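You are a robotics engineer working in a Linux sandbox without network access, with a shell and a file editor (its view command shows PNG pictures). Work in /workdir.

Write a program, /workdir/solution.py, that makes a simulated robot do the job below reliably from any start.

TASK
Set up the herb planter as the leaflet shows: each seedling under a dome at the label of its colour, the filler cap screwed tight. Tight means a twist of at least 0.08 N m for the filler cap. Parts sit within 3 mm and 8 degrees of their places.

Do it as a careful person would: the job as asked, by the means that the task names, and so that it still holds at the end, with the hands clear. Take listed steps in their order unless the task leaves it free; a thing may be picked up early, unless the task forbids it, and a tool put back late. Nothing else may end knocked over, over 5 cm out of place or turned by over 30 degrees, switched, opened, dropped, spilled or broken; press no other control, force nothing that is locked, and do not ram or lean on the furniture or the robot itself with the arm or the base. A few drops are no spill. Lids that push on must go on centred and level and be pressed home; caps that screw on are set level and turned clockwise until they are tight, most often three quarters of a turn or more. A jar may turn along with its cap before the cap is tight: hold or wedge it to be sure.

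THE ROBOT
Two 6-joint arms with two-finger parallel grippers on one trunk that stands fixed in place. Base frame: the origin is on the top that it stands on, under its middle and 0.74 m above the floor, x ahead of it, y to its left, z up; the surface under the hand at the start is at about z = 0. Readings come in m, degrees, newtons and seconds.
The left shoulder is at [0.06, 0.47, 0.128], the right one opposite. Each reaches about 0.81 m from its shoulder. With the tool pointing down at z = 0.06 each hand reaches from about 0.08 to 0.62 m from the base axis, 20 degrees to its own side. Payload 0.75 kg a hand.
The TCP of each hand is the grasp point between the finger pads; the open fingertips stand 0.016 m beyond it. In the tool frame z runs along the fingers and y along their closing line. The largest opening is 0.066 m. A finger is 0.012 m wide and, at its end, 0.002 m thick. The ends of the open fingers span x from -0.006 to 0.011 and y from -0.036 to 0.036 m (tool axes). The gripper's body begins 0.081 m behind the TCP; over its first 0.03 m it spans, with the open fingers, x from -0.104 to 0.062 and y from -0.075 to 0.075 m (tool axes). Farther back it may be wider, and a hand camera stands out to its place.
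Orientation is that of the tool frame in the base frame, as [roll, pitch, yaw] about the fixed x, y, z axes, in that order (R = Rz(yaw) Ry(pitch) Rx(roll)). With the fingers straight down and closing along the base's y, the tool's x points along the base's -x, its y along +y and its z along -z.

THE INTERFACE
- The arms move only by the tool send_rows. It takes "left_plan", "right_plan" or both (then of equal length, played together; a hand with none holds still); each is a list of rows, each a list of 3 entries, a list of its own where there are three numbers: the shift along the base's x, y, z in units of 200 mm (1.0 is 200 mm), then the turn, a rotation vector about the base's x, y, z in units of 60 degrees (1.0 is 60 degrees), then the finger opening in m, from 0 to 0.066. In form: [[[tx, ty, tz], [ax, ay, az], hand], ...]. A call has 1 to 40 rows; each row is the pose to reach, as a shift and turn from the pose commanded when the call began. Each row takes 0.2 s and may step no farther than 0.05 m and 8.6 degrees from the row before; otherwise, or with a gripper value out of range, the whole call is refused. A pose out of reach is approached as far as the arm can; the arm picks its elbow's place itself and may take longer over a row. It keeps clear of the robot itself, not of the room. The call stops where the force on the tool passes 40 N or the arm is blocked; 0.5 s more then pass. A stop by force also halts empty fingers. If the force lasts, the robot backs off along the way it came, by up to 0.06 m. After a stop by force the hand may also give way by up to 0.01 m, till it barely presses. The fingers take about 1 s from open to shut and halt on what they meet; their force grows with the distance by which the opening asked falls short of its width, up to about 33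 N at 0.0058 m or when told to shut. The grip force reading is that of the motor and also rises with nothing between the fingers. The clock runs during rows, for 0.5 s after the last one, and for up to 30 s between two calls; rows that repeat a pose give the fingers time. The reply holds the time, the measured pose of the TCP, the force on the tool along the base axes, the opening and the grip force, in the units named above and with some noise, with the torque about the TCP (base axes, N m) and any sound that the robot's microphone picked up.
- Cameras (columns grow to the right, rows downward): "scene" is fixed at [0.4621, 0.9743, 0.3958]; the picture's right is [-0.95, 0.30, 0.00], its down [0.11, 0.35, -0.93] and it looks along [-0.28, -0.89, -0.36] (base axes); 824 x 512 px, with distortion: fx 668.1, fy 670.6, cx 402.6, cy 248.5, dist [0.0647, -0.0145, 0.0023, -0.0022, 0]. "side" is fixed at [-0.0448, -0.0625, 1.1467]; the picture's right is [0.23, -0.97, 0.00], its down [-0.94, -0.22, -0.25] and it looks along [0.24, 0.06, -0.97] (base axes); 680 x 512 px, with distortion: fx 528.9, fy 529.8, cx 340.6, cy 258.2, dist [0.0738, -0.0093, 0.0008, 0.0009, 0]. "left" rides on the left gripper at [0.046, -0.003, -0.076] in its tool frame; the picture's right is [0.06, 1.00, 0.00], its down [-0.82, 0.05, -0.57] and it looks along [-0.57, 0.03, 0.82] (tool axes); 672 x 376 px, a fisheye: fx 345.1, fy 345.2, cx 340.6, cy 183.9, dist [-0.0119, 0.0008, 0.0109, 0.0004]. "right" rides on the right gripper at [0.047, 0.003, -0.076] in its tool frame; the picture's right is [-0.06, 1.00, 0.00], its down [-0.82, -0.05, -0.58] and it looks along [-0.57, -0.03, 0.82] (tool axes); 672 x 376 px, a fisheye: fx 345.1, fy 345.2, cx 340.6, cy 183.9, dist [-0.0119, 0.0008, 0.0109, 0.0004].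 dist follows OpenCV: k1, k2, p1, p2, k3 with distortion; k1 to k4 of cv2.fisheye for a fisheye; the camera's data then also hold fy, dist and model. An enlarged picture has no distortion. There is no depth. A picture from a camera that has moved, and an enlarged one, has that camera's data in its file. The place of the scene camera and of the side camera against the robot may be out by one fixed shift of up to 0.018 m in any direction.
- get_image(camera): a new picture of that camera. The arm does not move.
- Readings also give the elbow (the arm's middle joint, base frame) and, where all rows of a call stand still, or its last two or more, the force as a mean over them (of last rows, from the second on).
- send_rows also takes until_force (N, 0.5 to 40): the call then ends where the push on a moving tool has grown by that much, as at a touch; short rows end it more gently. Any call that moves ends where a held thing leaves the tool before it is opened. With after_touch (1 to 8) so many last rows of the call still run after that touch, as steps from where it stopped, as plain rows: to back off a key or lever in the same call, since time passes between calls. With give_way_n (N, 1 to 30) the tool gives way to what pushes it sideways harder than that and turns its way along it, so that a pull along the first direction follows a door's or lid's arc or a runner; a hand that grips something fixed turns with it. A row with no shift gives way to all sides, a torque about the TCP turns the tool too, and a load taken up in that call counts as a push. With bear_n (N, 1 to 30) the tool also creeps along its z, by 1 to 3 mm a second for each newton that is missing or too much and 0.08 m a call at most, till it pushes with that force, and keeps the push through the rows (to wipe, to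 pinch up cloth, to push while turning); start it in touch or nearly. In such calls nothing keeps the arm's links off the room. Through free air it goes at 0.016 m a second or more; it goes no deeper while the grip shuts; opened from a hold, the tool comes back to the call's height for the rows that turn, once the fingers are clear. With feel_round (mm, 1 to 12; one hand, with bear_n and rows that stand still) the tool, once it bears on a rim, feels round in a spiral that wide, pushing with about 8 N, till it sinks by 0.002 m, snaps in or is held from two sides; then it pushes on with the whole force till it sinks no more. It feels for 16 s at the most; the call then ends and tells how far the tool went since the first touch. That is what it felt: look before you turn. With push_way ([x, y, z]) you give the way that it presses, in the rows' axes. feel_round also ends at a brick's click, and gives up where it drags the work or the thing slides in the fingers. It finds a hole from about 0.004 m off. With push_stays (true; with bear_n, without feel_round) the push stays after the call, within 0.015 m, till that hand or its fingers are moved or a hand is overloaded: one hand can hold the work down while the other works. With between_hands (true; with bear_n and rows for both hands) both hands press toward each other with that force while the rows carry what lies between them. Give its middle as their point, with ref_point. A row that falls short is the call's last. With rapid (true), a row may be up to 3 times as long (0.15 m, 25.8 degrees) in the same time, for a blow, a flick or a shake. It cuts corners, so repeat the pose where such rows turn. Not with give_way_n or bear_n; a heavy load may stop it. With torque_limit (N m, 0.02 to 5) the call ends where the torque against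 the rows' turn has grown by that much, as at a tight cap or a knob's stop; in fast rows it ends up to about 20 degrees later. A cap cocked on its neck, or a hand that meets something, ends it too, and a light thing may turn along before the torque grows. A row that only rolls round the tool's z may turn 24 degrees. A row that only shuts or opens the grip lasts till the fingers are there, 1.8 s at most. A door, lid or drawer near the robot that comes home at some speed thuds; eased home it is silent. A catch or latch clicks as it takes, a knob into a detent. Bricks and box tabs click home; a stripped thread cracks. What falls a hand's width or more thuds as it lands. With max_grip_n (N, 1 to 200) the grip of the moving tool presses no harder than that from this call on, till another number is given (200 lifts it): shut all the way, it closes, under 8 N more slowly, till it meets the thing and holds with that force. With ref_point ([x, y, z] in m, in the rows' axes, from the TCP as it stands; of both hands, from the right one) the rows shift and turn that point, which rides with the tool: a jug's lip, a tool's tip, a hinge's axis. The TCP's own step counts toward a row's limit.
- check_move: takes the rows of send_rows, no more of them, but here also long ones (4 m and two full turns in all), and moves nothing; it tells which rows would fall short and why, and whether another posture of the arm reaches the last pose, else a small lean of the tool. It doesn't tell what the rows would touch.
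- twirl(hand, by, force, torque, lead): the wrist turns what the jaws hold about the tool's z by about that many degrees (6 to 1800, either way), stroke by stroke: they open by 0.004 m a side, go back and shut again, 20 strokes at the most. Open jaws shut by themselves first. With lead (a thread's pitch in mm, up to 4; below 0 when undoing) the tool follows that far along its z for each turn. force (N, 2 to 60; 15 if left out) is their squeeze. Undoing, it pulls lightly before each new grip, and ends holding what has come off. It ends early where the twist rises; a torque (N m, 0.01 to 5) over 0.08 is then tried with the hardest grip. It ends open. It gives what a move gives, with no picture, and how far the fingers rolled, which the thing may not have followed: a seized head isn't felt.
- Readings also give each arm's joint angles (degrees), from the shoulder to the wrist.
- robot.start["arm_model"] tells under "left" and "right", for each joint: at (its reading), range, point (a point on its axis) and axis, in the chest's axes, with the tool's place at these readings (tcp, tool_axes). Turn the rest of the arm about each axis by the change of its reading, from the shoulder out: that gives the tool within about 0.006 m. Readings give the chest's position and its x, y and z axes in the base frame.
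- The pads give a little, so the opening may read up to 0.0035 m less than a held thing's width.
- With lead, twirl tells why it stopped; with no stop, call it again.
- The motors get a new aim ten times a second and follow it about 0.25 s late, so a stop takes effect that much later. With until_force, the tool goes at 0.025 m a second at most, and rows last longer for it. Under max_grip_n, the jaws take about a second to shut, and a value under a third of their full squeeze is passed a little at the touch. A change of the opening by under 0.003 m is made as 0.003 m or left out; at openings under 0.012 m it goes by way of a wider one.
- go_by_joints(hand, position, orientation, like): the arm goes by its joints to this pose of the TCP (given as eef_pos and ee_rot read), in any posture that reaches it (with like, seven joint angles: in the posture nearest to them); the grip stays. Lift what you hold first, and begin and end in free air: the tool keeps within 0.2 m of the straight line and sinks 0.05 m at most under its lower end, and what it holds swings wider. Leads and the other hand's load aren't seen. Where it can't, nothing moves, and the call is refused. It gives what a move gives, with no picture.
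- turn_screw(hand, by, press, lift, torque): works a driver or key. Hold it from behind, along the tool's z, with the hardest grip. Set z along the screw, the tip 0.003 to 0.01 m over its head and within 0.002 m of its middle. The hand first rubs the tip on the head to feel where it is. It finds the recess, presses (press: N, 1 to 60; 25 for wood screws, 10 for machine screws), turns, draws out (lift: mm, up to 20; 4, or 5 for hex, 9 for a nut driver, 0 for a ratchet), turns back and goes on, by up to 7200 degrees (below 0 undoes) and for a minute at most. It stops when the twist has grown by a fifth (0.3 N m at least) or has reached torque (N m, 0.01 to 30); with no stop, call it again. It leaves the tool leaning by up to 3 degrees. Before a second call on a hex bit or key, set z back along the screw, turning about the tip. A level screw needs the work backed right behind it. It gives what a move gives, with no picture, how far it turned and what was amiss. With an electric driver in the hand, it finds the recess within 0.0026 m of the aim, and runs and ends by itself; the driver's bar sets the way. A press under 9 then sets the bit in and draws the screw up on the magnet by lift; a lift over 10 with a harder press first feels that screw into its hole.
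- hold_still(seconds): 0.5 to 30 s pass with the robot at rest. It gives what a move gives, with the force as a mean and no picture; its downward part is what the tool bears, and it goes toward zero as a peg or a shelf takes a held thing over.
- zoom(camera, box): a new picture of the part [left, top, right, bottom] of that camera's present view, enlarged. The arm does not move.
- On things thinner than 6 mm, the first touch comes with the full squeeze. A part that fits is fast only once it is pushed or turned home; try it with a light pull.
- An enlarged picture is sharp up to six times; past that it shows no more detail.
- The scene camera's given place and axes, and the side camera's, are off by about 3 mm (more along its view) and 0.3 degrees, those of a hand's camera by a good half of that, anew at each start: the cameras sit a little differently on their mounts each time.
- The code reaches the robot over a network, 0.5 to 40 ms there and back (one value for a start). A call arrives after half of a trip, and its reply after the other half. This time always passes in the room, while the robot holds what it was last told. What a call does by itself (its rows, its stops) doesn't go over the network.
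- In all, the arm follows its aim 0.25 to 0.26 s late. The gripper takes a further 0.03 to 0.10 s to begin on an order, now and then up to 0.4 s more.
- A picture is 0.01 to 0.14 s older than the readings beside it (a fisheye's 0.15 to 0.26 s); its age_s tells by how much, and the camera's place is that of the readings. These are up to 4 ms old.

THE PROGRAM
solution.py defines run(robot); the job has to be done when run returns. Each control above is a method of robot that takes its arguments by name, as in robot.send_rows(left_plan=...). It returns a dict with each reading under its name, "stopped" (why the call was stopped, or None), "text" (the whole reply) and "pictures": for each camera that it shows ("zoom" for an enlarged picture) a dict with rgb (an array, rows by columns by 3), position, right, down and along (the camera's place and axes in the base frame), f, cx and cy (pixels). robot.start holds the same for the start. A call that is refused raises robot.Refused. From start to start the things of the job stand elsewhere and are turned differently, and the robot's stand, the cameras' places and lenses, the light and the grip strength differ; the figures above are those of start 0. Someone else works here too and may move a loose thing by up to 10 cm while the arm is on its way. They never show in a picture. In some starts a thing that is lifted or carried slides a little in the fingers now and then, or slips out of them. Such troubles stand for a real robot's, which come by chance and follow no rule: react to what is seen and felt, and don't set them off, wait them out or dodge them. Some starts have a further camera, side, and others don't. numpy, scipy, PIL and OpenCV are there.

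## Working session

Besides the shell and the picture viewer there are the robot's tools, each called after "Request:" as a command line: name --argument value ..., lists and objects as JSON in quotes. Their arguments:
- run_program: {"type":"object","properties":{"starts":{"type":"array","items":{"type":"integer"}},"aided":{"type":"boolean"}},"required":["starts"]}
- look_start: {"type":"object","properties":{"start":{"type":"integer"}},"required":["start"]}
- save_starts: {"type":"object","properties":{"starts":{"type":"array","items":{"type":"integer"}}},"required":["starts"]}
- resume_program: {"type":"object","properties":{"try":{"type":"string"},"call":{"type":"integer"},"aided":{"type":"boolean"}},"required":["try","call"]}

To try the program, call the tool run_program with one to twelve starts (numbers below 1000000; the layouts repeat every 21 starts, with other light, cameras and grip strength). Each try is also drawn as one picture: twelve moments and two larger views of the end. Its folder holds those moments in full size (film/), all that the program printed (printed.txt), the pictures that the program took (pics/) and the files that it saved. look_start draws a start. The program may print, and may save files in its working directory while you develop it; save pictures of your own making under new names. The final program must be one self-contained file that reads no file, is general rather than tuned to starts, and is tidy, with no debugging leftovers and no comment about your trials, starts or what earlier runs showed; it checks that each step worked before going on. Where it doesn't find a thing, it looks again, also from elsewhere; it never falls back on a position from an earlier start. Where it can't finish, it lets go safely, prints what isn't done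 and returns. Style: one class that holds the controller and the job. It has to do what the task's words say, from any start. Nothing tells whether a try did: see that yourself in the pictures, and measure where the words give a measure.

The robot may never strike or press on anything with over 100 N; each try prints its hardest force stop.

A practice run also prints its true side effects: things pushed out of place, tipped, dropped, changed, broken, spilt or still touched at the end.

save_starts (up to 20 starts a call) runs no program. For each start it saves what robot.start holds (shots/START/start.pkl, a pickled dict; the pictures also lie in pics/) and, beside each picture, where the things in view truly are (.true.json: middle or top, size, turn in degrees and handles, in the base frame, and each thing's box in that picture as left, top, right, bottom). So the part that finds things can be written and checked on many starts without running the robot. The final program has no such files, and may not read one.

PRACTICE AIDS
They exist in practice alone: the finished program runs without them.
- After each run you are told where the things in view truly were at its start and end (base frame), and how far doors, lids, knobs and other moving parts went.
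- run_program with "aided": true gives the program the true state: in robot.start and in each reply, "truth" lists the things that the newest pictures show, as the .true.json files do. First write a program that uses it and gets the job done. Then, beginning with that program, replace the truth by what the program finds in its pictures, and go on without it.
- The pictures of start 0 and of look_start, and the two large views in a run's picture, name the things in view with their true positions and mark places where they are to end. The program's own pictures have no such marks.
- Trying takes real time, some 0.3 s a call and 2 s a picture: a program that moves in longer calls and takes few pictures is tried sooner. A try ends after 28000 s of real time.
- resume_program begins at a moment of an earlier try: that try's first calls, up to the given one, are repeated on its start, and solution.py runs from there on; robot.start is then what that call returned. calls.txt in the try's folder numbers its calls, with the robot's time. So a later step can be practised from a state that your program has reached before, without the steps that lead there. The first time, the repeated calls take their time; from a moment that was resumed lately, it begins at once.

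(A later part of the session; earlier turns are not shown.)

```bash
cd /workdir && wc -l src/*.py dev.py && cat src/a_geom.py src/b_parts.py
```

```text
   142 src/a_geom.py
   266 src/b_parts.py
   223 src/c_vision.py
   137 src/d_arm.py
   136 src/e_ways.py
   533 src/f_planter.py
   537 src/g_job.py
   121 dev.py
  2095 total
"""Sets up the herb planter, guided by the two hand cameras."""
import cv2
import numpy as np
from scipy.spatial import ConvexHull
from scipy.spatial.transform import Rotation

MM = 1e-3
DEG = np.pi / 180
UP = np.array([0.0, 0.0, 1.0])


# ------------------------------------------------------------------ geometry

def unit(v):
    v = np.asarray(v, float)
    return v / (np.linalg.norm(v, axis=-1, keepdims=True) + 1e-12)


def skew(w):
    return np.array([[0, -w[2], w[1]], [w[2], 0, -w[0]], [-w[1], w[0], 0]], float)


def rot(w):
    """Rotation matrix of a rotation vector."""
    angle = np.sqrt(w[0] ** 2 + w[1] ** 2 + w[2] ** 2)
    if angle < 1e-12:
        return np.eye(3)
    k = skew(w) / angle
    return np.eye(3) + np.sin(angle) * k + (1 - np.cos(angle)) * k @ k


def rotvec(R):
    return Rotation.from_matrix(R).as_rotvec()


def frame(p=(0, 0, 0), R=None, yaw=0.0):
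    T = np.eye(4)
    T[:3, :3] = rot(UP * yaw) if R is None else R
    T[:3, 3] = p
    return T


def inv(T):
    return frame(-T[:3, :3].T @ T[:3, 3], T[:3, :3].T)


def apply(T, points):
    return np.asarray(points, float) @ T[:3, :3].T + T[:3, 3]


def step(d):
    """Frame of a small motion (shift, rotation vector)."""
    return frame(d[:3], rot(d[3:]))


def motion(A, B):
    """The small motion, in A's axes, that takes frame A to frame B."""
    D = inv(A) @ B
    return np.r_[D[:3, 3], rotvec(D[:3, :3])]


def adjoint(T):
    """Maps a small motion of frame T from its own axes to those of its parent."""
    R = T[:3, :3]
    return np.block([[R, skew(T[:3, 3]) @ R], [np.zeros((3, 3)), R]])


def moved(T, shift):
    return frame(T[:3, 3] + shift, T[:3, :3])


def heading(T):
    return np.arctan2(T[1, 0], T[0, 0])


def tilt(T):
    return np.arccos(np.clip(T[2, 2], -1, 1))


def wrap(angle, period=2 * np.pi):
    return (angle + period / 2) % period - period / 2


def tool_axes(yaw, lean=0.0):
    """Fingers down, the camera looking along yaw, the fingertips leaning that way by lean."""
    return rot(UP * yaw) @ rot([0, -lean, 0]) @ np.diag([-1.0, 1.0, -1.0])


def spread(shift, turn):
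    """Covariance of a pose from its standard deviations in mm and degrees."""
    return np.diag(np.r_[np.broadcast_to(shift, 3) * MM, np.broadcast_to(turn, 3) * DEG] ** 2)


def centred(cov, point, axes):
    """A covariance that holds about a point and along some axes of a frame, for that frame itself."""
    A = adjoint(frame(point, axes))
    return A @ cov @ A.T


# ------------------------------------------------------------------ cameras

def project(lens, points):
    """Pixels of points given in the camera's axes."""
    x, y, z = points[..., 0], points[..., 1], points[..., 2]
    if lens.get("model") == "fisheye":
        r = np.hypot(x, y) + 1e-12
        a = np.arctan2(r, z)
        k, a2 = lens["dist"], np.minimum(a, 1.3) ** 2
        s = a * (1 + a2 * (k[0] + a2 * (k[1] + a2 * (k[2] + a2 * k[3])))) / r
        x, y = x * s, y * s
    else:
        z = np.maximum(z, 1e-3)
        x, y = x / z, y / z
        if lens.get("model") == "radial":
            k1, k2, p1, p2, k3 = lens["dist"]
            r2 = np.minimum(x * x + y * y, 1.0)
            s = 1 + r2 * (k1 + r2 * (k2 + r2 * k3))
            x, y = (x * s + 2 * p1 * x * y + p2 * (r2 + 2 * x * x),
                    y * s + 2 * p2 * x * y + p1 * (r2 + 2 * y * y))
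    return np.stack([lens["f"] * x + lens["cx"], lens.get("fy", lens["f"]) * y + lens["cy"]], -1)


def rays(lens, pixels):
    """Unit directions, in the camera's axes, of pixels."""
    pixels = np.asarray(pixels, float)
    scale = np.array([lens["f"], lens.get("fy", lens["f"])])
    xy = (pixels - [lens["cx"], lens["cy"]]) / scale
    for _ in range(5):
        r = np.linalg.norm(xy, axis=-1, keepdims=True) + 1e-12
        if lens.get("model") == "fisheye":
            d = np.concatenate([xy / r * np.sin(r), np.cos(r)], -1)
        else:
            d = unit(np.concatenate([xy, np.ones_like(r)], -1))
        xy = xy + (pixels - project(lens, d)) / scale
    return d


def camera_frame(picture):
    axes = np.array([picture["right"], picture["down"], picture["along"]], float).T
    return frame(picture["position"], Rotation.from_matrix(axes).as_matrix())


# ------------------------------------------------------------------ the parts' shapes (mm)

# Colour as log red/green and log blue/green (mean, mean, spread, spread), then its range of brightness.
COLOURS = {
    "none": (9, 9, 1, 1, 0, 0),
    "mirror": (0, 0, 9, 9, 0, 255),
    "table": (-0.13, -0.38, 0.06, 0.11, 20, 255),
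    "white": (0.04, -0.12, 0.07, 0.11, 70, 255),
    "wood": (0.24, -0.62, 0.11, 0.2, 30, 255),
    "black": (0.0, -0.06, 0.07, 0.11, 0, 105),
    "blue": (-0.8, 0.55, 0.55, 0.3, 20, 255),
    "red": (1.25, -0.2, 0.5, 0.35, 25, 255),
    "cork": (0.35, -0.45, 0.16, 0.2, 40, 255),
    "soil": (0.33, -0.25, 0.16, 0.18, 12, 135),
    "green": (-0.85, -0.7, 0.36, 0.35, 22, 255),
    "purple": (0.42, 0.5, 0.28, 0.33, 18, 255),
    "yellow": (0.22, -1.6, 0.16, 0.55, 30, 255),
    "glass": (-0.15, -0.2, 0.08, 0.08, 35, 255),
}
COLOUR_ID = {name: k for k, name in enumerate(COLOURS)}
HERBS = ("green", "purple", "yellow")
TABLE = np.array([(-0.06, -0.66), (0.72, 0.65)])  # the corners of the ground that is searched (m)
HOLES = ((-85, -12), (0, -12), (85, -12))
STEM_HOLE, NECK, SOCKET = (124, 39), (-126, 41), (0, 44)


def solid(points, colour, hides_own=True):
    """A convex piece, as planes; it hides what lies behind it and is an obstacle."""
    points = np.asarray(points, float) * MM
    planes = np.unique(ConvexHull(points).equations.round(6), axis=0)
    middle = (points.min(0) + points.max(0)) / 2
    return dict(planes=planes, colour=colour, hides_own=hides_own, middle=middle, points=points,
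                radius=np.linalg.norm(points - middle, axis=1).max())


def block(x, y, z, colour, hides_own=True):
    return solid([(a, b, c) for a in x for b in y for c in z], colour, hides_own)


def drum(profile, colour, at=(0, 0), hides_own=True):
    turn = np.arange(16) * np.pi / 8
    return solid([(at[0] + r * np.cos(a), at[1] + r * np.sin(a), z) for r, z in profile for a in turn],
                 colour, hides_own)


def edge(points, tangent, face_a, face_b, spacing, rounding=0.0, crease=False):
    """Samples of an edge between two faces, each given as (normal, colour, width). The tangent runs with
    face a on its left. A crease shows by shading alone, face a being the brighter."""
    n = len(points)
    return dict(P=np.asarray(points, float) * MM, D=np.broadcast_to(unit(tangent), (n, 3)),
                A=np.broadcast_to(unit(face_a[0]), (n, 3)), B=np.broadcast_to(unit(face_b[0]), (n, 3)),
                a=np.full(n, COLOUR_ID[face_a[1]]), b=np.full(n, COLOUR_ID[face_b[1]]),
                width_a=np.full(n, face_a[2] * MM), width_b=np.full(n, face_b[2] * MM),
                spacing=np.full(n, spacing * MM), rounding=np.full(n, rounding * MM), crease=np.full(n, crease))


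def line(start, end, face_a, face_b, spacing=1.5, rounding=0.0, crease=False):
    start, end = np.array(start, float), np.array(end, float)
    length, tangent, trim = np.linalg.norm(end - start), unit(end - start), 1.0 + rounding
    along = np.linspace(trim, length - trim, max(2, int((length - 2 * trim) / spacing + 1.37)))
    return edge(start + along[:, None] * tangent, tangent, face_a, face_b, spacing, rounding, crease)


def sides(x, y):
    """Start, end and outward normal of a rectangle's sides, anticlockwise."""
    corners = np.array([(x[0], y[0], 0), (x[1], y[0], 0), (x[1], y[1], 0), (x[0], y[1], 0)], float)
    return [(p, q, unit(np.cross(q - p, UP))) for p, q in zip(corners, np.roll(corners, -1, 0))]


def box_edges(x, y, z, colour, crease=False, **options):
    edges, height = [], z[1] - z[0]
    for p, q, out in sides(x, y):
        top, bottom = UP * z[1], UP * z[0]
        edges += [line(p + top, q + top, (UP, colour, 50), (out, colour, height), crease=crease, **options),
                  line(p + bottom, q + bottom, (out, colour, height), (-UP, colour, 50), **options),
                  line(p + bottom, p + top, (np.cross(out, UP), colour, 50), (out, colour, 50), **options)]
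    return edges


def mouth_edges(x, y, z, colour, **options):
    """The edges of a rectangular opening in a top face."""
    return [line(q + UP * z, p + UP * z, (UP, colour, 50), (-out, colour, 50), crease=True, **options)
            for p, q, out in sides(x, y)]


def lathe(profile, at=(0, 0), spacing=1.5, skip=(), creases=()):
    """Edges and flanks of a turned shape. Its profile (r, z, colour of the stretch that follows, and any
    rounding) runs up the outside and down the inside; skip and creases are indices of its points."""
    at = np.array([at[0], at[1], 0.0])
    stretch = [np.subtract(q[:2], p[:2]) for p, q in zip(profile, profile[1:])]
    edges, flanks = [], []
    for k, (r, z, colour, *rounding) in enumerate(profile[:-1]):
        r1, z1 = profile[k + 1][:2]
        if z1 > z + 1 and colour != "none":
            flanks.append(dict(at=at * MM, ends=np.array([[r, z], [r1, z1]]) * MM, colour=COLOUR_ID[colour],
                               spacing=spacing * MM))
        if k == 0 or k in skip:
            continue
        turn = np.linspace(0, 2 * np.pi, int(2 * np.pi * r / spacing), endpoint=False)
        out = np.stack([np.cos(turn), np.sin(turn), 0 * turn], 1)
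        after, before = [(out * stretch[j][1] - UP * stretch[j][0], profile[j][2], np.linalg.norm(stretch[j]))
                         for j in (k, k - 1)]
        way, faces = (1, (after, before)) if stretch[k][1] > -1 else (-1, (before, after))
        edges.append(edge(at + out * r + UP * z, way * np.cross(UP, out), *faces, spacing, sum(rounding), k in creases))
    return edges, flanks


def skin(piece, spacing):
    """Points all over a solid's surface."""
    low, high = piece["points"].min(0), piece["points"].max(0)
    axes = [np.linspace(a, b, int((b - a) / (spacing * MM) + 1.9)) for a, b in zip(low, high)]
    grid = np.stack(np.meshgrid(*axes), -1).reshape(-1, 3)
    heights = grid @ piece["planes"][:, :3].T + piece["planes"][:, 3]
    height, face = heights.max(1), heights.argmax(1)
    points = (grid - piece["planes"][face, :3] * height[:, None])[np.abs(height) < 0.5 * spacing * MM]
    inside = (points @ piece["planes"][:, :3].T + piece["planes"][:, 3]).max(1) < 0.3 * MM
    return np.vstack([piece["points"], points[inside]])


def shape(solids, edges=(), turned=(), spacing=14):
    edges = list(edges) + [e for ring, _ in turned for e in ring]
    for piece in solids:
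        piece["skin"] = skin(piece, spacing)
    points = np.vstack([piece["skin"] for piece in solids])
    points = points[np.unique((points / (0.25 * spacing * MM)).round(), axis=0, return_index=True)[1]]
    low, high = points.min(0), points.max(0)
    return dict(solids=solids, flanks=[f for _, flanks in turned for f in flanks], points=points, low=low, high=high,
                colours={name for name, k in COLOUR_ID.items() if any((e["a"] == k).any() for e in edges)},
                corners=points[ConvexHull(points).vertices], middle=(low + high) / 2,
                radius=np.linalg.norm(points - (low + high) / 2, axis=1).max(),
                edges={key: np.concatenate([e[key] for e in edges]) for key in edges[0]} if edges else None)


def tank_shape():
    solids = [block((-150, 150), y, (0, 70), "white") for y in ((-65, -61), (61, 65))]
    solids += [block(x, (-65, 65), (0, 70), "white") for x in ((-150, -146), (146, 150))]
    solids.append(block((-150, 150), (-65, 65), (0, 4), "white"))
    edges = []
    for p, q, out in sides((-150, 150), (-65, 65)):
        p, q = p + unit(q - p) * 7, q - unit(q - p) * 7
        edges += [line(p + 70 * UP, q + 70 * UP, (UP, "white", 50), (out, "white", 70), 3.0, 2.0),
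                  line(p, q, (out, "mirror", 70), (-UP, "mirror", 50), 3.0, 4.4)]
    return shape(solids, edges, spacing=30)


def sleeve_shape():
    profile = [(16, 4, "none"), (16, 34, "mirror"), (12.8, 34, "mirror"), (12.8, 4, "none")]
    return shape([drum([(16, 4), (16, 34)], "white")], [], [lathe(profile, spacing=1.0, skip=(1,), creases=(2,))])


def deck_shape(labels=()):
    board, socket = ((-150, 150), (-65, 65), (6.4, 14)), ((-17, 17), (31, 57), (14, 42))
    solids = [block(*board, "wood", hides_own=False), block(*socket, "white"),
              drum([(12.4, 14), (12.4, 24)], "white", NECK)]
    edges = box_edges(*board, "wood", crease=True, spacing=2.5, rounding=0.8) + box_edges(*socket, "white", rounding=0.9)
    edges += mouth_edges((-10.2, 10.2), (37.8, 50.2), 40.5, "white")
    for (x, _), herb in zip(HOLES, labels):
        edges += [line(p + 14.2 * UP, q + 14.2 * UP, (UP, herb, 15), (UP, "wood", 15), spacing=2.0)
                  for p, q, _ in sides((x - 26, x + 26), (-61, -46))]
    turned = [lathe([(40, 14, "wood"), (23.4, 14, "wood", 1.0), (23.4, 6.4, "wood"), (40, 6.4, "none")], at, 2.0)
              for at in HOLES]
    turned.append(lathe([(20, 14, "wood"), (5.5, 14, "wood", 1.0), (5.5, 6, "none")], STEM_HOLE, 1.0, creases=(1,)))
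    turned.append(lathe([(12.4, 14, "white"), (12.4, 24.2, "white", 1.2), (8.7, 24.2, "white"), (8.7, 14, "none")],
                        NECK, 1.0, creases=(2,)))
    return shape(solids, edges, turned)


def float_shape():
    profile = [(0, 0, "cork"), (11.8, 0, "cork", 1.0), (11.8, 18, "cork", 0.8), (3.9, 18, "red"), (3.9, 84.5, "red"),
               (2, 89, "red"), (0, 89, "none")]
    return shape([drum([(12, 0), (12, 18)], "cork"), drum([(4, 18), (4, 84.5), (2, 89)], "red")], [],
                 [lathe(profile, spacing=1.0, skip=(4,))])


def cap_shape():
    profile = [(0, 0, "blue"), (16.6, 0, "blue"), (16.6, 16, "blue", 1.6), (0, 16, "none")]
    return shape([drum([(16.8, 0), (16.8, 16)], "blue")], [], [lathe(profile, spacing=1.0)])


def cup_shape():
    profile = [(0, 0), (17.5, 0), (23, 36), (28.9, 36), (28.9, 39), (25.7, 39), (25.7, 45.5), (23.7, 48), (21, 48), (21, 30)]
    solids = [drum(profile[a:b], "black") for a, b in ((1, 3), (3, 5), (5, 8))]
    return shape(solids, [], [lathe([(r, z, "black") for r, z in profile], skip=(6,), creases=(8,))])


def seedling_shape(herb):
    solids = [drum([(13.4, 0), (19.1, 39.7), (19.1, 53)], "soil"), drum([(4, 53), (15, 64), (15, 73), (6, 79)], "none")]
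    profile = [(0, 0, "soil"), (13.4, 0, "soil"), (19.1, 39.7, herb), (19.1, 53, "soil"), (0, 53, "none")]
    return shape(solids, [], [lathe(profile, spacing=1.0)])


def dome_shape():
    glass = [(28.7, 0), (28.7, 40.5), (26.5, 49), (20, 55), (7, 56.5)]
    knob = [(0, 56.5, "white"), (7, 56.5, "white"), (7, 69, "white", 1.7), (0, 69, "none")]
    return shape([drum(glass, "glass", hides_own=False), drum([(7, 56.5), (7, 69)], "white")], [],
                 [lathe([(r, z, "mirror") for r, z in [(0, 0)] + glass]), lathe(knob, spacing=0.8)])


def post_shape():
    """A bright metal bar, chamfered at its ends; it shows the same either way up."""
    x, y, edges = (-10, 10), (-6, 6), []
    for (p, q, out), (r, s, _) in zip(sides(x, y), sides((-8.6, 8.6), (-4.6, 4.6))):
        flank, chamfer = (out, "mirror", 150), (out + UP, "mirror", 2)
        edges += [line(p + 158.6 * UP, q + 158.6 * UP, (out + UP, "mirror", 9), flank, 1.0, crease=True),
                  line(r + 160 * UP, s + 160 * UP, (UP, "mirror", 9), chamfer, 1.0, crease=True),
                  line(p + 1.4 * UP, q + 1.4 * UP, flank, (out - UP, "mirror", 9), 1.0, crease=True),
                  line(p + 1.4 * UP, p + 158.6 * UP, (np.cross(out, UP), "mirror", 50), (out, "mirror", 50), 2.0)]
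    hull = [(a * k, b * m, z) for k in (1, -1) for m in (1, -1)
            for a, b, z in ((8.6, 4.6, 0), (10, 6, 1.4), (10, 6, 158.6), (8.6, 4.6, 160))]
    return shape([solid(hull, "mirror")], edges)


def hood_shape():
    boxes = [(((-17, 17), (-13, 13), (0, 30)), 1.1), (((-12, 12), (-40, -13), (0.4, 13.7)), 1.7),
             (((-115, 115), (-72, -40), (0.4, 18)), 3.9)]
    return shape([block(*size, "white") for size, _ in boxes],
                 [e for size, rounding in boxes for e in box_edges(*size, "white", rounding=rounding)])


def holder_shape(size, colour):
    return shape([block(*size, colour)], box_edges(*size, colour, spacing=2.0, rounding=1.2))


def leaflet_shape():
    corners = np.array([(-212, 0, 0), (212, 0, 0), (212, 170, 243), (-212, 170, 243)], float)
    front = np.cross(corners[1] - corners[0], corners[3] - corners[0])
    edges = [line(p, q, (front, "white", 50), (-front + np.cross(q - p, front) / 400, "white", 1), 4.0)
             for p, q in zip(corners[[3, 0, 1]], corners[:3])]
    return shape([solid([*corners, (-212, 170, 0), (212, 170, 0)], "white")], edges, spacing=40)


def finger_shape(side):
    """One finger, its inner tip edge in the plane y = 0 of the tool."""
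    sections = (((-2, 9), (0, 2), 17), ((-9, 14), (1, 11), -5), ((-19, 22), (3, 23), -34), ((-22, 32), (5, 33), -55),
                ((-22, 32), (6, 33), -80))
    hull = [(x, side * y, z) for xs, ys, z in sections for x in xs for y in ys]
    return shape([solid(hull, "black", hides_own=False)], spacing=16)


def tips_shape():
    """The outline of the open fingertips as the hand's own camera sees it."""
    corners = np.array([(13, 44, -5), (8.7, 34, 17), (8.7, 33, 17), (-1.5, 33, 17), (-8.1, 34.5, -5)])
    ends = [(corners[k], corners[k + 1]) for k in (0, 2, 3)]
    ends += [(q * [1, -1, 1], p * [1, -1, 1]) for p, q in ends]
    return shape([block((-20, 20), (-20, 20), (-120, -100), "black")],
                 [line(p, q, (-UP, "black", 500), (UP, "black", 500), 1.2) for p, q in ends])


SHAPES = {"tank": tank_shape(), "sleeve": sleeve_shape(), "deck": deck_shape(), "float": float_shape(),
          "cap": cap_shape(), "cup": cup_shape(), "dome": dome_shape(), "post": post_shape(), "hood": hood_shape(),
          "stand": holder_shape(((-35, 35), (-35, 35), (0, 28)), "wood"),
          "tray": holder_shape(((-110, 110), (-25, 25), (0, 24)), "black"),
          "leaflet": leaflet_shape(), **{herb: seedling_shape(herb) for herb in HERBS}}
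FINGERS, TIPS = [finger_shape(1), finger_shape(-1)], tips_shape()
PALM = shape([block((-24, 32), (-75, 75), (-112, -81), "black"), block((32, 65), (-23, 23), (-150, -66), "black"),
              block((-104, -24), (-26, 26), (-150, -90), "black"), block((-38, 38), (-38, 38), (-225, -112), "black")],
             spacing=22)
LINK = shape([block((-20, 320), (-40, 40), (-35, 35), "black")], spacing=45)
ARM_BASE = shape([drum([(108, 0), (108, 10)], "black"), drum([(70, 10), (70, 80)], "black"),
                  drum([(50, 80), (50, 190)], "black"), block((-190, -50), (-50, 50), (0, 70), "black")], spacing=40)
WALLS = shape([block((750, 800), (-800, 900), (0, 900), "white"), block((-300, 800), (-770, -720), (0, 900), "white")],
              spacing=500)
MAST = shape([drum([(48, 0), (48, 45)], "black"), drum([(36, 45), (36, 95)], "black"),
              solid([(x + dx, y, z) for x, z in ((0, 90), (-200, 700)) for dx in (-22, 22) for y in (-22, 22)], "black")],
             spacing=40)
```

```bash
cd /workdir && cat src/c_vision.py
```

```text
# ------------------------------------------------------------------ seeing

TABLE_RGB = np.array([96.6, 110.0, 75.2])
COLOUR_TABLE = np.array(list(COLOURS.values()), np.float32)
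MIRROR = COLOUR_ID["mirror"]


def table_gain(rgb):
    """The gain for each channel that gives the table its nominal colour, or None without enough table."""
    pixels = cv2.blur(rgb, (5, 5))[::4, ::4].reshape(-1, 3).astype(float)
    red, blue = np.log((pixels[:, [0, 2]] + 2) / (pixels[:, [1]] + 2)).T
    table = (red < 0.02) & (red > -0.3) & (blue > -0.6) & (red + blue < -0.4) & (pixels[:, 1] > 45)
    return TABLE_RGB / np.median(pixels[table], axis=0) if table.mean() > 0.08 else None


def likeness(rgb, colour, glare):
    """How well pixels match a colour (0 to 1); colour is an id, or ids that broadcast against them. From the
    level glare on, a channel is overexposed and tells less."""
    red, blue, red_spread, blue_spread, dark, bright = np.moveaxis(COLOUR_TABLE[colour], -1, 0)
    log, level = np.log(rgb + 4), np.maximum(np.maximum(rgb[..., 0], rgb[..., 1]), rgb[..., 2])
    grain = (2.5 / (level + 4)) ** 2 + 0.02 * (rgb > glare).any(-1)
    d = ((log[..., 0] - log[..., 1] - red) ** 2 / (red_spread ** 2 + grain)
         + (log[..., 2] - log[..., 1] - blue) ** 2 / (blue_spread ** 2 + grain))
    not_darker = np.clip((level - dark) / (0.3 * dark + 1) + 0.5 + (dark == 0), 0, 1)
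    not_brighter = np.clip((bright - level) / (0.4 * bright + 1) + 0.5 + 9 * (bright > 250), 0, 1)
    return not_darker * not_brighter / (1 + (d / 2) ** 2)


def colour_map(view, colour):
    if colour not in view["maps"]:
        smooth = cv2.GaussianBlur(view["rgb"], (0, 0), 0.8)
        view["maps"][colour] = likeness(smooth, colour, view["glare"]).astype(np.float32)
    return view["maps"][colour]


def sample(image, pixels):
    pixels = pixels.astype(np.float32)
    return cv2.remap(image, pixels[..., 0], pixels[..., 1], cv2.INTER_LINEAR, borderMode=cv2.BORDER_REPLICATE)


def entry(piece, eye, points, margin):
    """Where the lines from eye through points enter a solid (1 at the point itself, inf for a miss)."""
    normals, offsets = piece["planes"][:, :3], piece["planes"][:, 3]
    height = normals @ eye + offsets - margin
    rate = (points - eye) @ normals.T
    t = -height / np.where(np.abs(rate) < 1e-12, 1e-12, rate)
    enter, leave = np.where(rate < 0, t, 0).max(1), np.where(rate >= 0, t, np.inf).min(1)
    return np.where(enter < leave, enter, np.inf)


def contour(model, eye, focal):
    """The edge samples that face the eye: the sharp corner's points, the points that show, tangents, the colours
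    on their left and right, and the length that each stands for (less where another edge is close)."""
    e = model["edges"]
    distance = np.linalg.norm(eye - e["P"], axis=1)
    seen_a, seen_b = [((eye - e["P"]) * e[normal]).sum(1) * e[width] * focal / distance ** 2
                      for normal, width in (("A", "width_a"), ("B", "width_b"))]
    convex = (np.cross(e["A"], e["B"]) * e["D"]).sum(1) > -1e-6
    a_only, b_only = convex & (seen_a > 0.3) & (seen_b <= 0.3), convex & (seen_b > 0.3) & (seen_a <= 0.3)
    both = (seen_a > 1) & (seen_b > 1) & ((e["a"] != e["b"]) | e["crease"])
    left = np.where(b_only, e["b"], e["a"])
    keep = (a_only | b_only | both) & (left > 0)
    e = {key: values[keep] for key, values in e.items()}
    seen_a, seen_b, b_only, both, left = [values[keep] for values in (seen_a, seen_b, b_only, both, left)]
    narrowest = np.where(both, np.minimum(seen_a, seen_b), np.maximum(seen_a, seen_b))
    length = e["spacing"] * np.where((narrowest < 3) & (left != COLOUR_ID["black"]), 0.2, 1.0)
    length *= np.where(both & (e["rounding"] > 0), 0.4, 1.0)
    tangent = np.where(b_only[:, None], -e["D"], e["D"])
    bulge = np.where(both[:, None], unit(e["A"] + e["B"]), unit(np.cross(tangent, eye - e["P"])))
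    corner = (e["A"] + e["B"]) / (1 + (e["A"] * e["B"]).sum(1, keepdims=True))
    out = [(e["P"], e["P"] + e["rounding"][:, None] * (bulge - corner), tangent, left,
            np.where(both | e["crease"] & (e["rounding"] == 0), e["b"], 0), length)]
    for flank in model["flanks"]:
        (r0, z0), (r1, z1) = flank["ends"]
        slope, (x, y, z) = (r1 - r0) / (z1 - z0), eye - flank["at"]
        cosine = (r0 + slope * (z - z0)) / (np.hypot(x, y) + 1e-9)
        n = int(np.hypot(r1 - r0, z1 - z0) / flank["spacing"] + 0.63) + 1
        for side in (1, -1) if abs(cosine) < 0.97 else ():
            angle = np.arctan2(y, x) + side * np.arccos(cosine)
            ends = flank["at"] + np.outer([r0, r1], [np.cos(angle), np.sin(angle), 0]) + np.outer([z0, z1], UP)
            points = ends[0] + np.outer((np.arange(n) + 0.5) / n, ends[1] - ends[0])
            out.append((points, points, np.tile(side * unit(ends[1] - ends[0]), (n, 1)), np.full(n, flank["colour"]),
                        np.zeros(n, int), np.full(n, flank["spacing"])))
    return [np.concatenate(part) for part in zip(*out)]


def visible_edges(view, model, pose, others):
    """The model's edge samples that show in a view. pose and the others' poses are in the camera's axes."""
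    eye, lens = inv(pose)[:3, 3], view["lens"]
    samples = contour(model, eye, lens["f"] / view["blur"])
    X = apply(pose, samples[1])
    uv = project(lens, X)
    keep = (X[:, 2] > 0.02) & (uv > 4).all(1) & (uv < np.array(view["rgb"].shape[1::-1]) - 5).all(1)
    corner, P, D, inner, outer, spacing, X, uv = [values[keep] for values in (*samples, X, uv)]
    distance = np.linalg.norm(X, axis=1)
    beside = corner + unit(np.cross(D, eye - P)) * (distance * 2.0 / lens["f"])[:, None]
    keep = np.ones(len(P), bool)
    for piece in model["solids"]:
        if piece["hides_own"]:
            keep &= entry(piece, eye, corner, -0.5 * MM) > 1 - 2.5 * MM / distance
    hidden = spacing[~keep].sum()
    behind, behind_colour = np.full(len(P), np.inf), np.zeros(len(P), int)
    for other, other_pose in [(model, pose)] + others:
        into = inv(other_pose) @ pose
        start, ends = apply(into, eye), apply(into, beside)
        sight = unit(ends - start)
        for piece in other["solids"]:
            to_piece = piece["middle"] - start
            miss = to_piece @ to_piece - np.maximum(sight @ to_piece, 0) ** 2
            near = np.flatnonzero(keep & (miss < (piece["radius"] + 3 * MM) ** 2))
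            if not len(near) or (other is model and not piece["hides_own"]):
                continue
            t = entry(piece, start, ends[near], 0.0)
            closer = t < behind[near]
            behind[near[closer]], behind_colour[near[closer]] = t[closer], COLOUR_ID[piece["colour"]]
            if other_pose is not pose:
                keep[near] &= entry(piece, start, apply(into, P[near]), 1.0 * MM) > 1 - 4 * MM / distance[near]
    keep &= (outer > 0) | (behind_colour != inner)
    along = (project(lens, apply(pose, P + D * 1e-4)) - uv) / 1e-4
    normal = unit(along)[:, ::-1] * [-1, 1]
    weight = np.minimum(np.linalg.norm(along, axis=1) * spacing / (4 * view["blur"]), 1.0)
    return dict(P=P[keep], normal=normal[keep], inner=inner[keep], outer=outer[keep], weight=weight[keep],
                shown=spacing[keep].sum() / (samples[5].sum() - hidden + 1e-9))


def linearise(lens, pose, P):
    """Pixels of a model's points and their change with a small motion of the model."""
    X = apply(pose, P)
    uv = project(lens, X)
    by_shift = np.stack([(project(lens, X + pose[:3, k] * 1e-5) - uv) / 1e-5 for k in range(3)], -1)
    return uv, np.concatenate([by_shift, np.cross(P[:, None, :], by_shift)], -1)


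def outline_score(view, at, normal, inner, gap):
    """For each row of pixels in at, how well the edge samples there part their colours from the rest."""
    score = 0
    for colour in np.unique(inner):
        k = inner == colour
        image = view["rgb"] if colour == MIRROR else colour_map(view, colour)
        contrast = sample(image, at[:, k] - normal[k] * gap) - sample(image, at[:, k] + normal[k] * gap)
        score = score + (np.minimum(np.abs(contrast).sum(-1) / 40, 1) if colour == MIRROR else contrast).sum(1)
    return score


def rough_fit(view, edges, pose, cov):
    """The motion within cov that best lays the edges on their colours, by a search that narrows."""
    rng = np.random.default_rng(0)
    outline = np.flatnonzero(edges["inner"] != edges["outer"])
    if len(outline) < 8:
        return np.zeros(6)
    pick = rng.choice(outline, 100, p=edges["weight"][outline] / edges["weight"][outline].sum())
    uv, J = linearise(view["lens"], pose, edges["P"][pick])
    values, axes = np.linalg.eigh(cov)
    root = axes * np.sqrt(np.maximum(values, 0))
    J = J @ root
    reach, size = np.sqrt((J ** 2).sum((1, 2)).mean()), np.sqrt(uv.var(0).sum())
    best, scale = np.zeros(6), 1.2
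    while reach * scale > 1.5 * view["blur"]:
        draws = best + rng.standard_normal((int(np.clip(60 * reach * scale, 300, 1500)), 6)) * scale
        draws[0] = best
        at = uv + (draws @ J.reshape(-1, 6).T).reshape(len(draws), -1, 2)
        gap = np.clip(reach * scale / 4, 1.5, max(1.5, size / 5))
        score = outline_score(view, at, edges["normal"][pick], edges["inner"][pick], gap) - 0.5 * (draws ** 2).sum(1)
        best, scale = draws[score.argmax()], scale * 0.55
    return root @ best


def match_edges(view, edges, uv, reach):
    """For each sample, the offset along its normal of the best edge of its colours, and that edge's quality."""
    offsets = np.arange(-np.ceil(reach) - 3, np.ceil(reach) + 3.1, 0.5)
    normal = edges["normal"]
    at = uv[:, None] + normal[:, None] * offsets[None, :, None]
    along = (normal[:, ::-1] * [1, -1])[:, None]
    rgb = (sample(view["rgb"], at) + sample(view["rgb"], at + along) + sample(view["rgb"], at - along)) / 3
    inner, outer = [likeness(rgb, edges[side][:, None], view["glare"]) for side in ("inner", "outer")]
    change = np.linalg.norm(rgb[:, 4:] - rgb[:, :-4], axis=-1)[:, 3:-3]
    gate = np.maximum(inner[:, :-10] - inner[:, 10:], 0)
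    gate *= np.where(edges["outer"][:, None] > 0, outer[:, 10:], 1)
    darker = 1 - rgb[:, 10:].sum(-1) / (rgb[:, :-10].sum(-1) + 1)
    gate = np.where((edges["outer"] == edges["inner"])[:, None], inner[:, :-10] * np.clip(4 * darker, 0, 1), gate)
    gate = np.where((edges["inner"] == MIRROR)[:, None], 1.0, gate)
    offsets = offsets[5:-5]
    peak = np.zeros_like(change, bool)
    peak[:, 1:-1] = (change[:, 1:-1] >= change[:, :-2]) & (change[:, 1:-1] > change[:, 2:])
    quality = peak * np.minimum(change / 18, 1) * np.minimum(gate * 2, 1)
    k = np.clip((quality * change ** 0.3 * np.exp(-0.5 * (offsets / reach) ** 2)).argmax(1), 1, len(offsets) - 2)
    n = np.arange(len(k))
    before, top, after = change[n, k - 1], change[n, k], change[n, k + 1]
    fine = np.clip(0.25 * (after - before) / np.maximum(2 * top - before - after, 1e-6), -0.5, 0.5)
    return offsets[k] + fine, quality[n, k]


def fit(view, model, pose, cov, others=()):
    """Fits a model, expected at pose within cov, to a view. Returns the fitted motion, the picture's
    information about it (matrix and vector), the share of its edges that were found (less if those of one
    direction are not), their length, and the length of those that pin it in its weakest direction."""
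    others, d = list(others), np.zeros(6)
    edges = visible_edges(view, model, pose, others)
    if edges["weight"].sum() < 4:
        return None
    d = rough_fit(view, edges, pose, cov)
    prior = np.linalg.inv(cov + spread(0.01, 0.01))
    blur = view["blur"]
    for reach in (6 * blur, 3 * blur, 1.8 * blur):
        edges = visible_edges(view, model, pose @ step(d), others)
        if edges["weight"].sum() < 4:
            return None
        uv, J = linearise(view["lens"], pose @ step(d), edges["P"])
        offset, quality = match_edges(view, edges, uv, reach)
        J = np.einsum("ni,nij->nj", edges["normal"], J)
        target = offset + J @ d
        for width in np.array([0.8, 0.6, 0.45, 0.4, 0.4]) * reach:
            w = edges["weight"] * quality / (1 + ((target - J @ d) / width) ** 2) ** 2 / (0.5 * blur) ** 2
            info, vector = (J.T * w) @ J, (J.T * w) @ target
            d = np.linalg.solve(info + prior, vector)
    found = edges["weight"] * (quality > 0.25) * (np.abs(target - J @ d) < 1.2 * blur)
    ways = unit(J[:, :2])
    held, due = [(ways.T * w) @ ways + 2 * np.eye(2) for w in (found, edges["weight"])]
    share = min(found.sum() / edges["weight"].sum(), 2 * np.linalg.eigvals(np.linalg.solve(due, held)).real.min())
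    return dict(d=d, info=info, vector=vector, share=share, length=found.sum(), pinned=np.linalg.eigvalsh(held)[0] - 2,
                pose=pose @ step(d), shown=edges["shown"], edges=edges, residual=target - J @ d, quality=quality)
```

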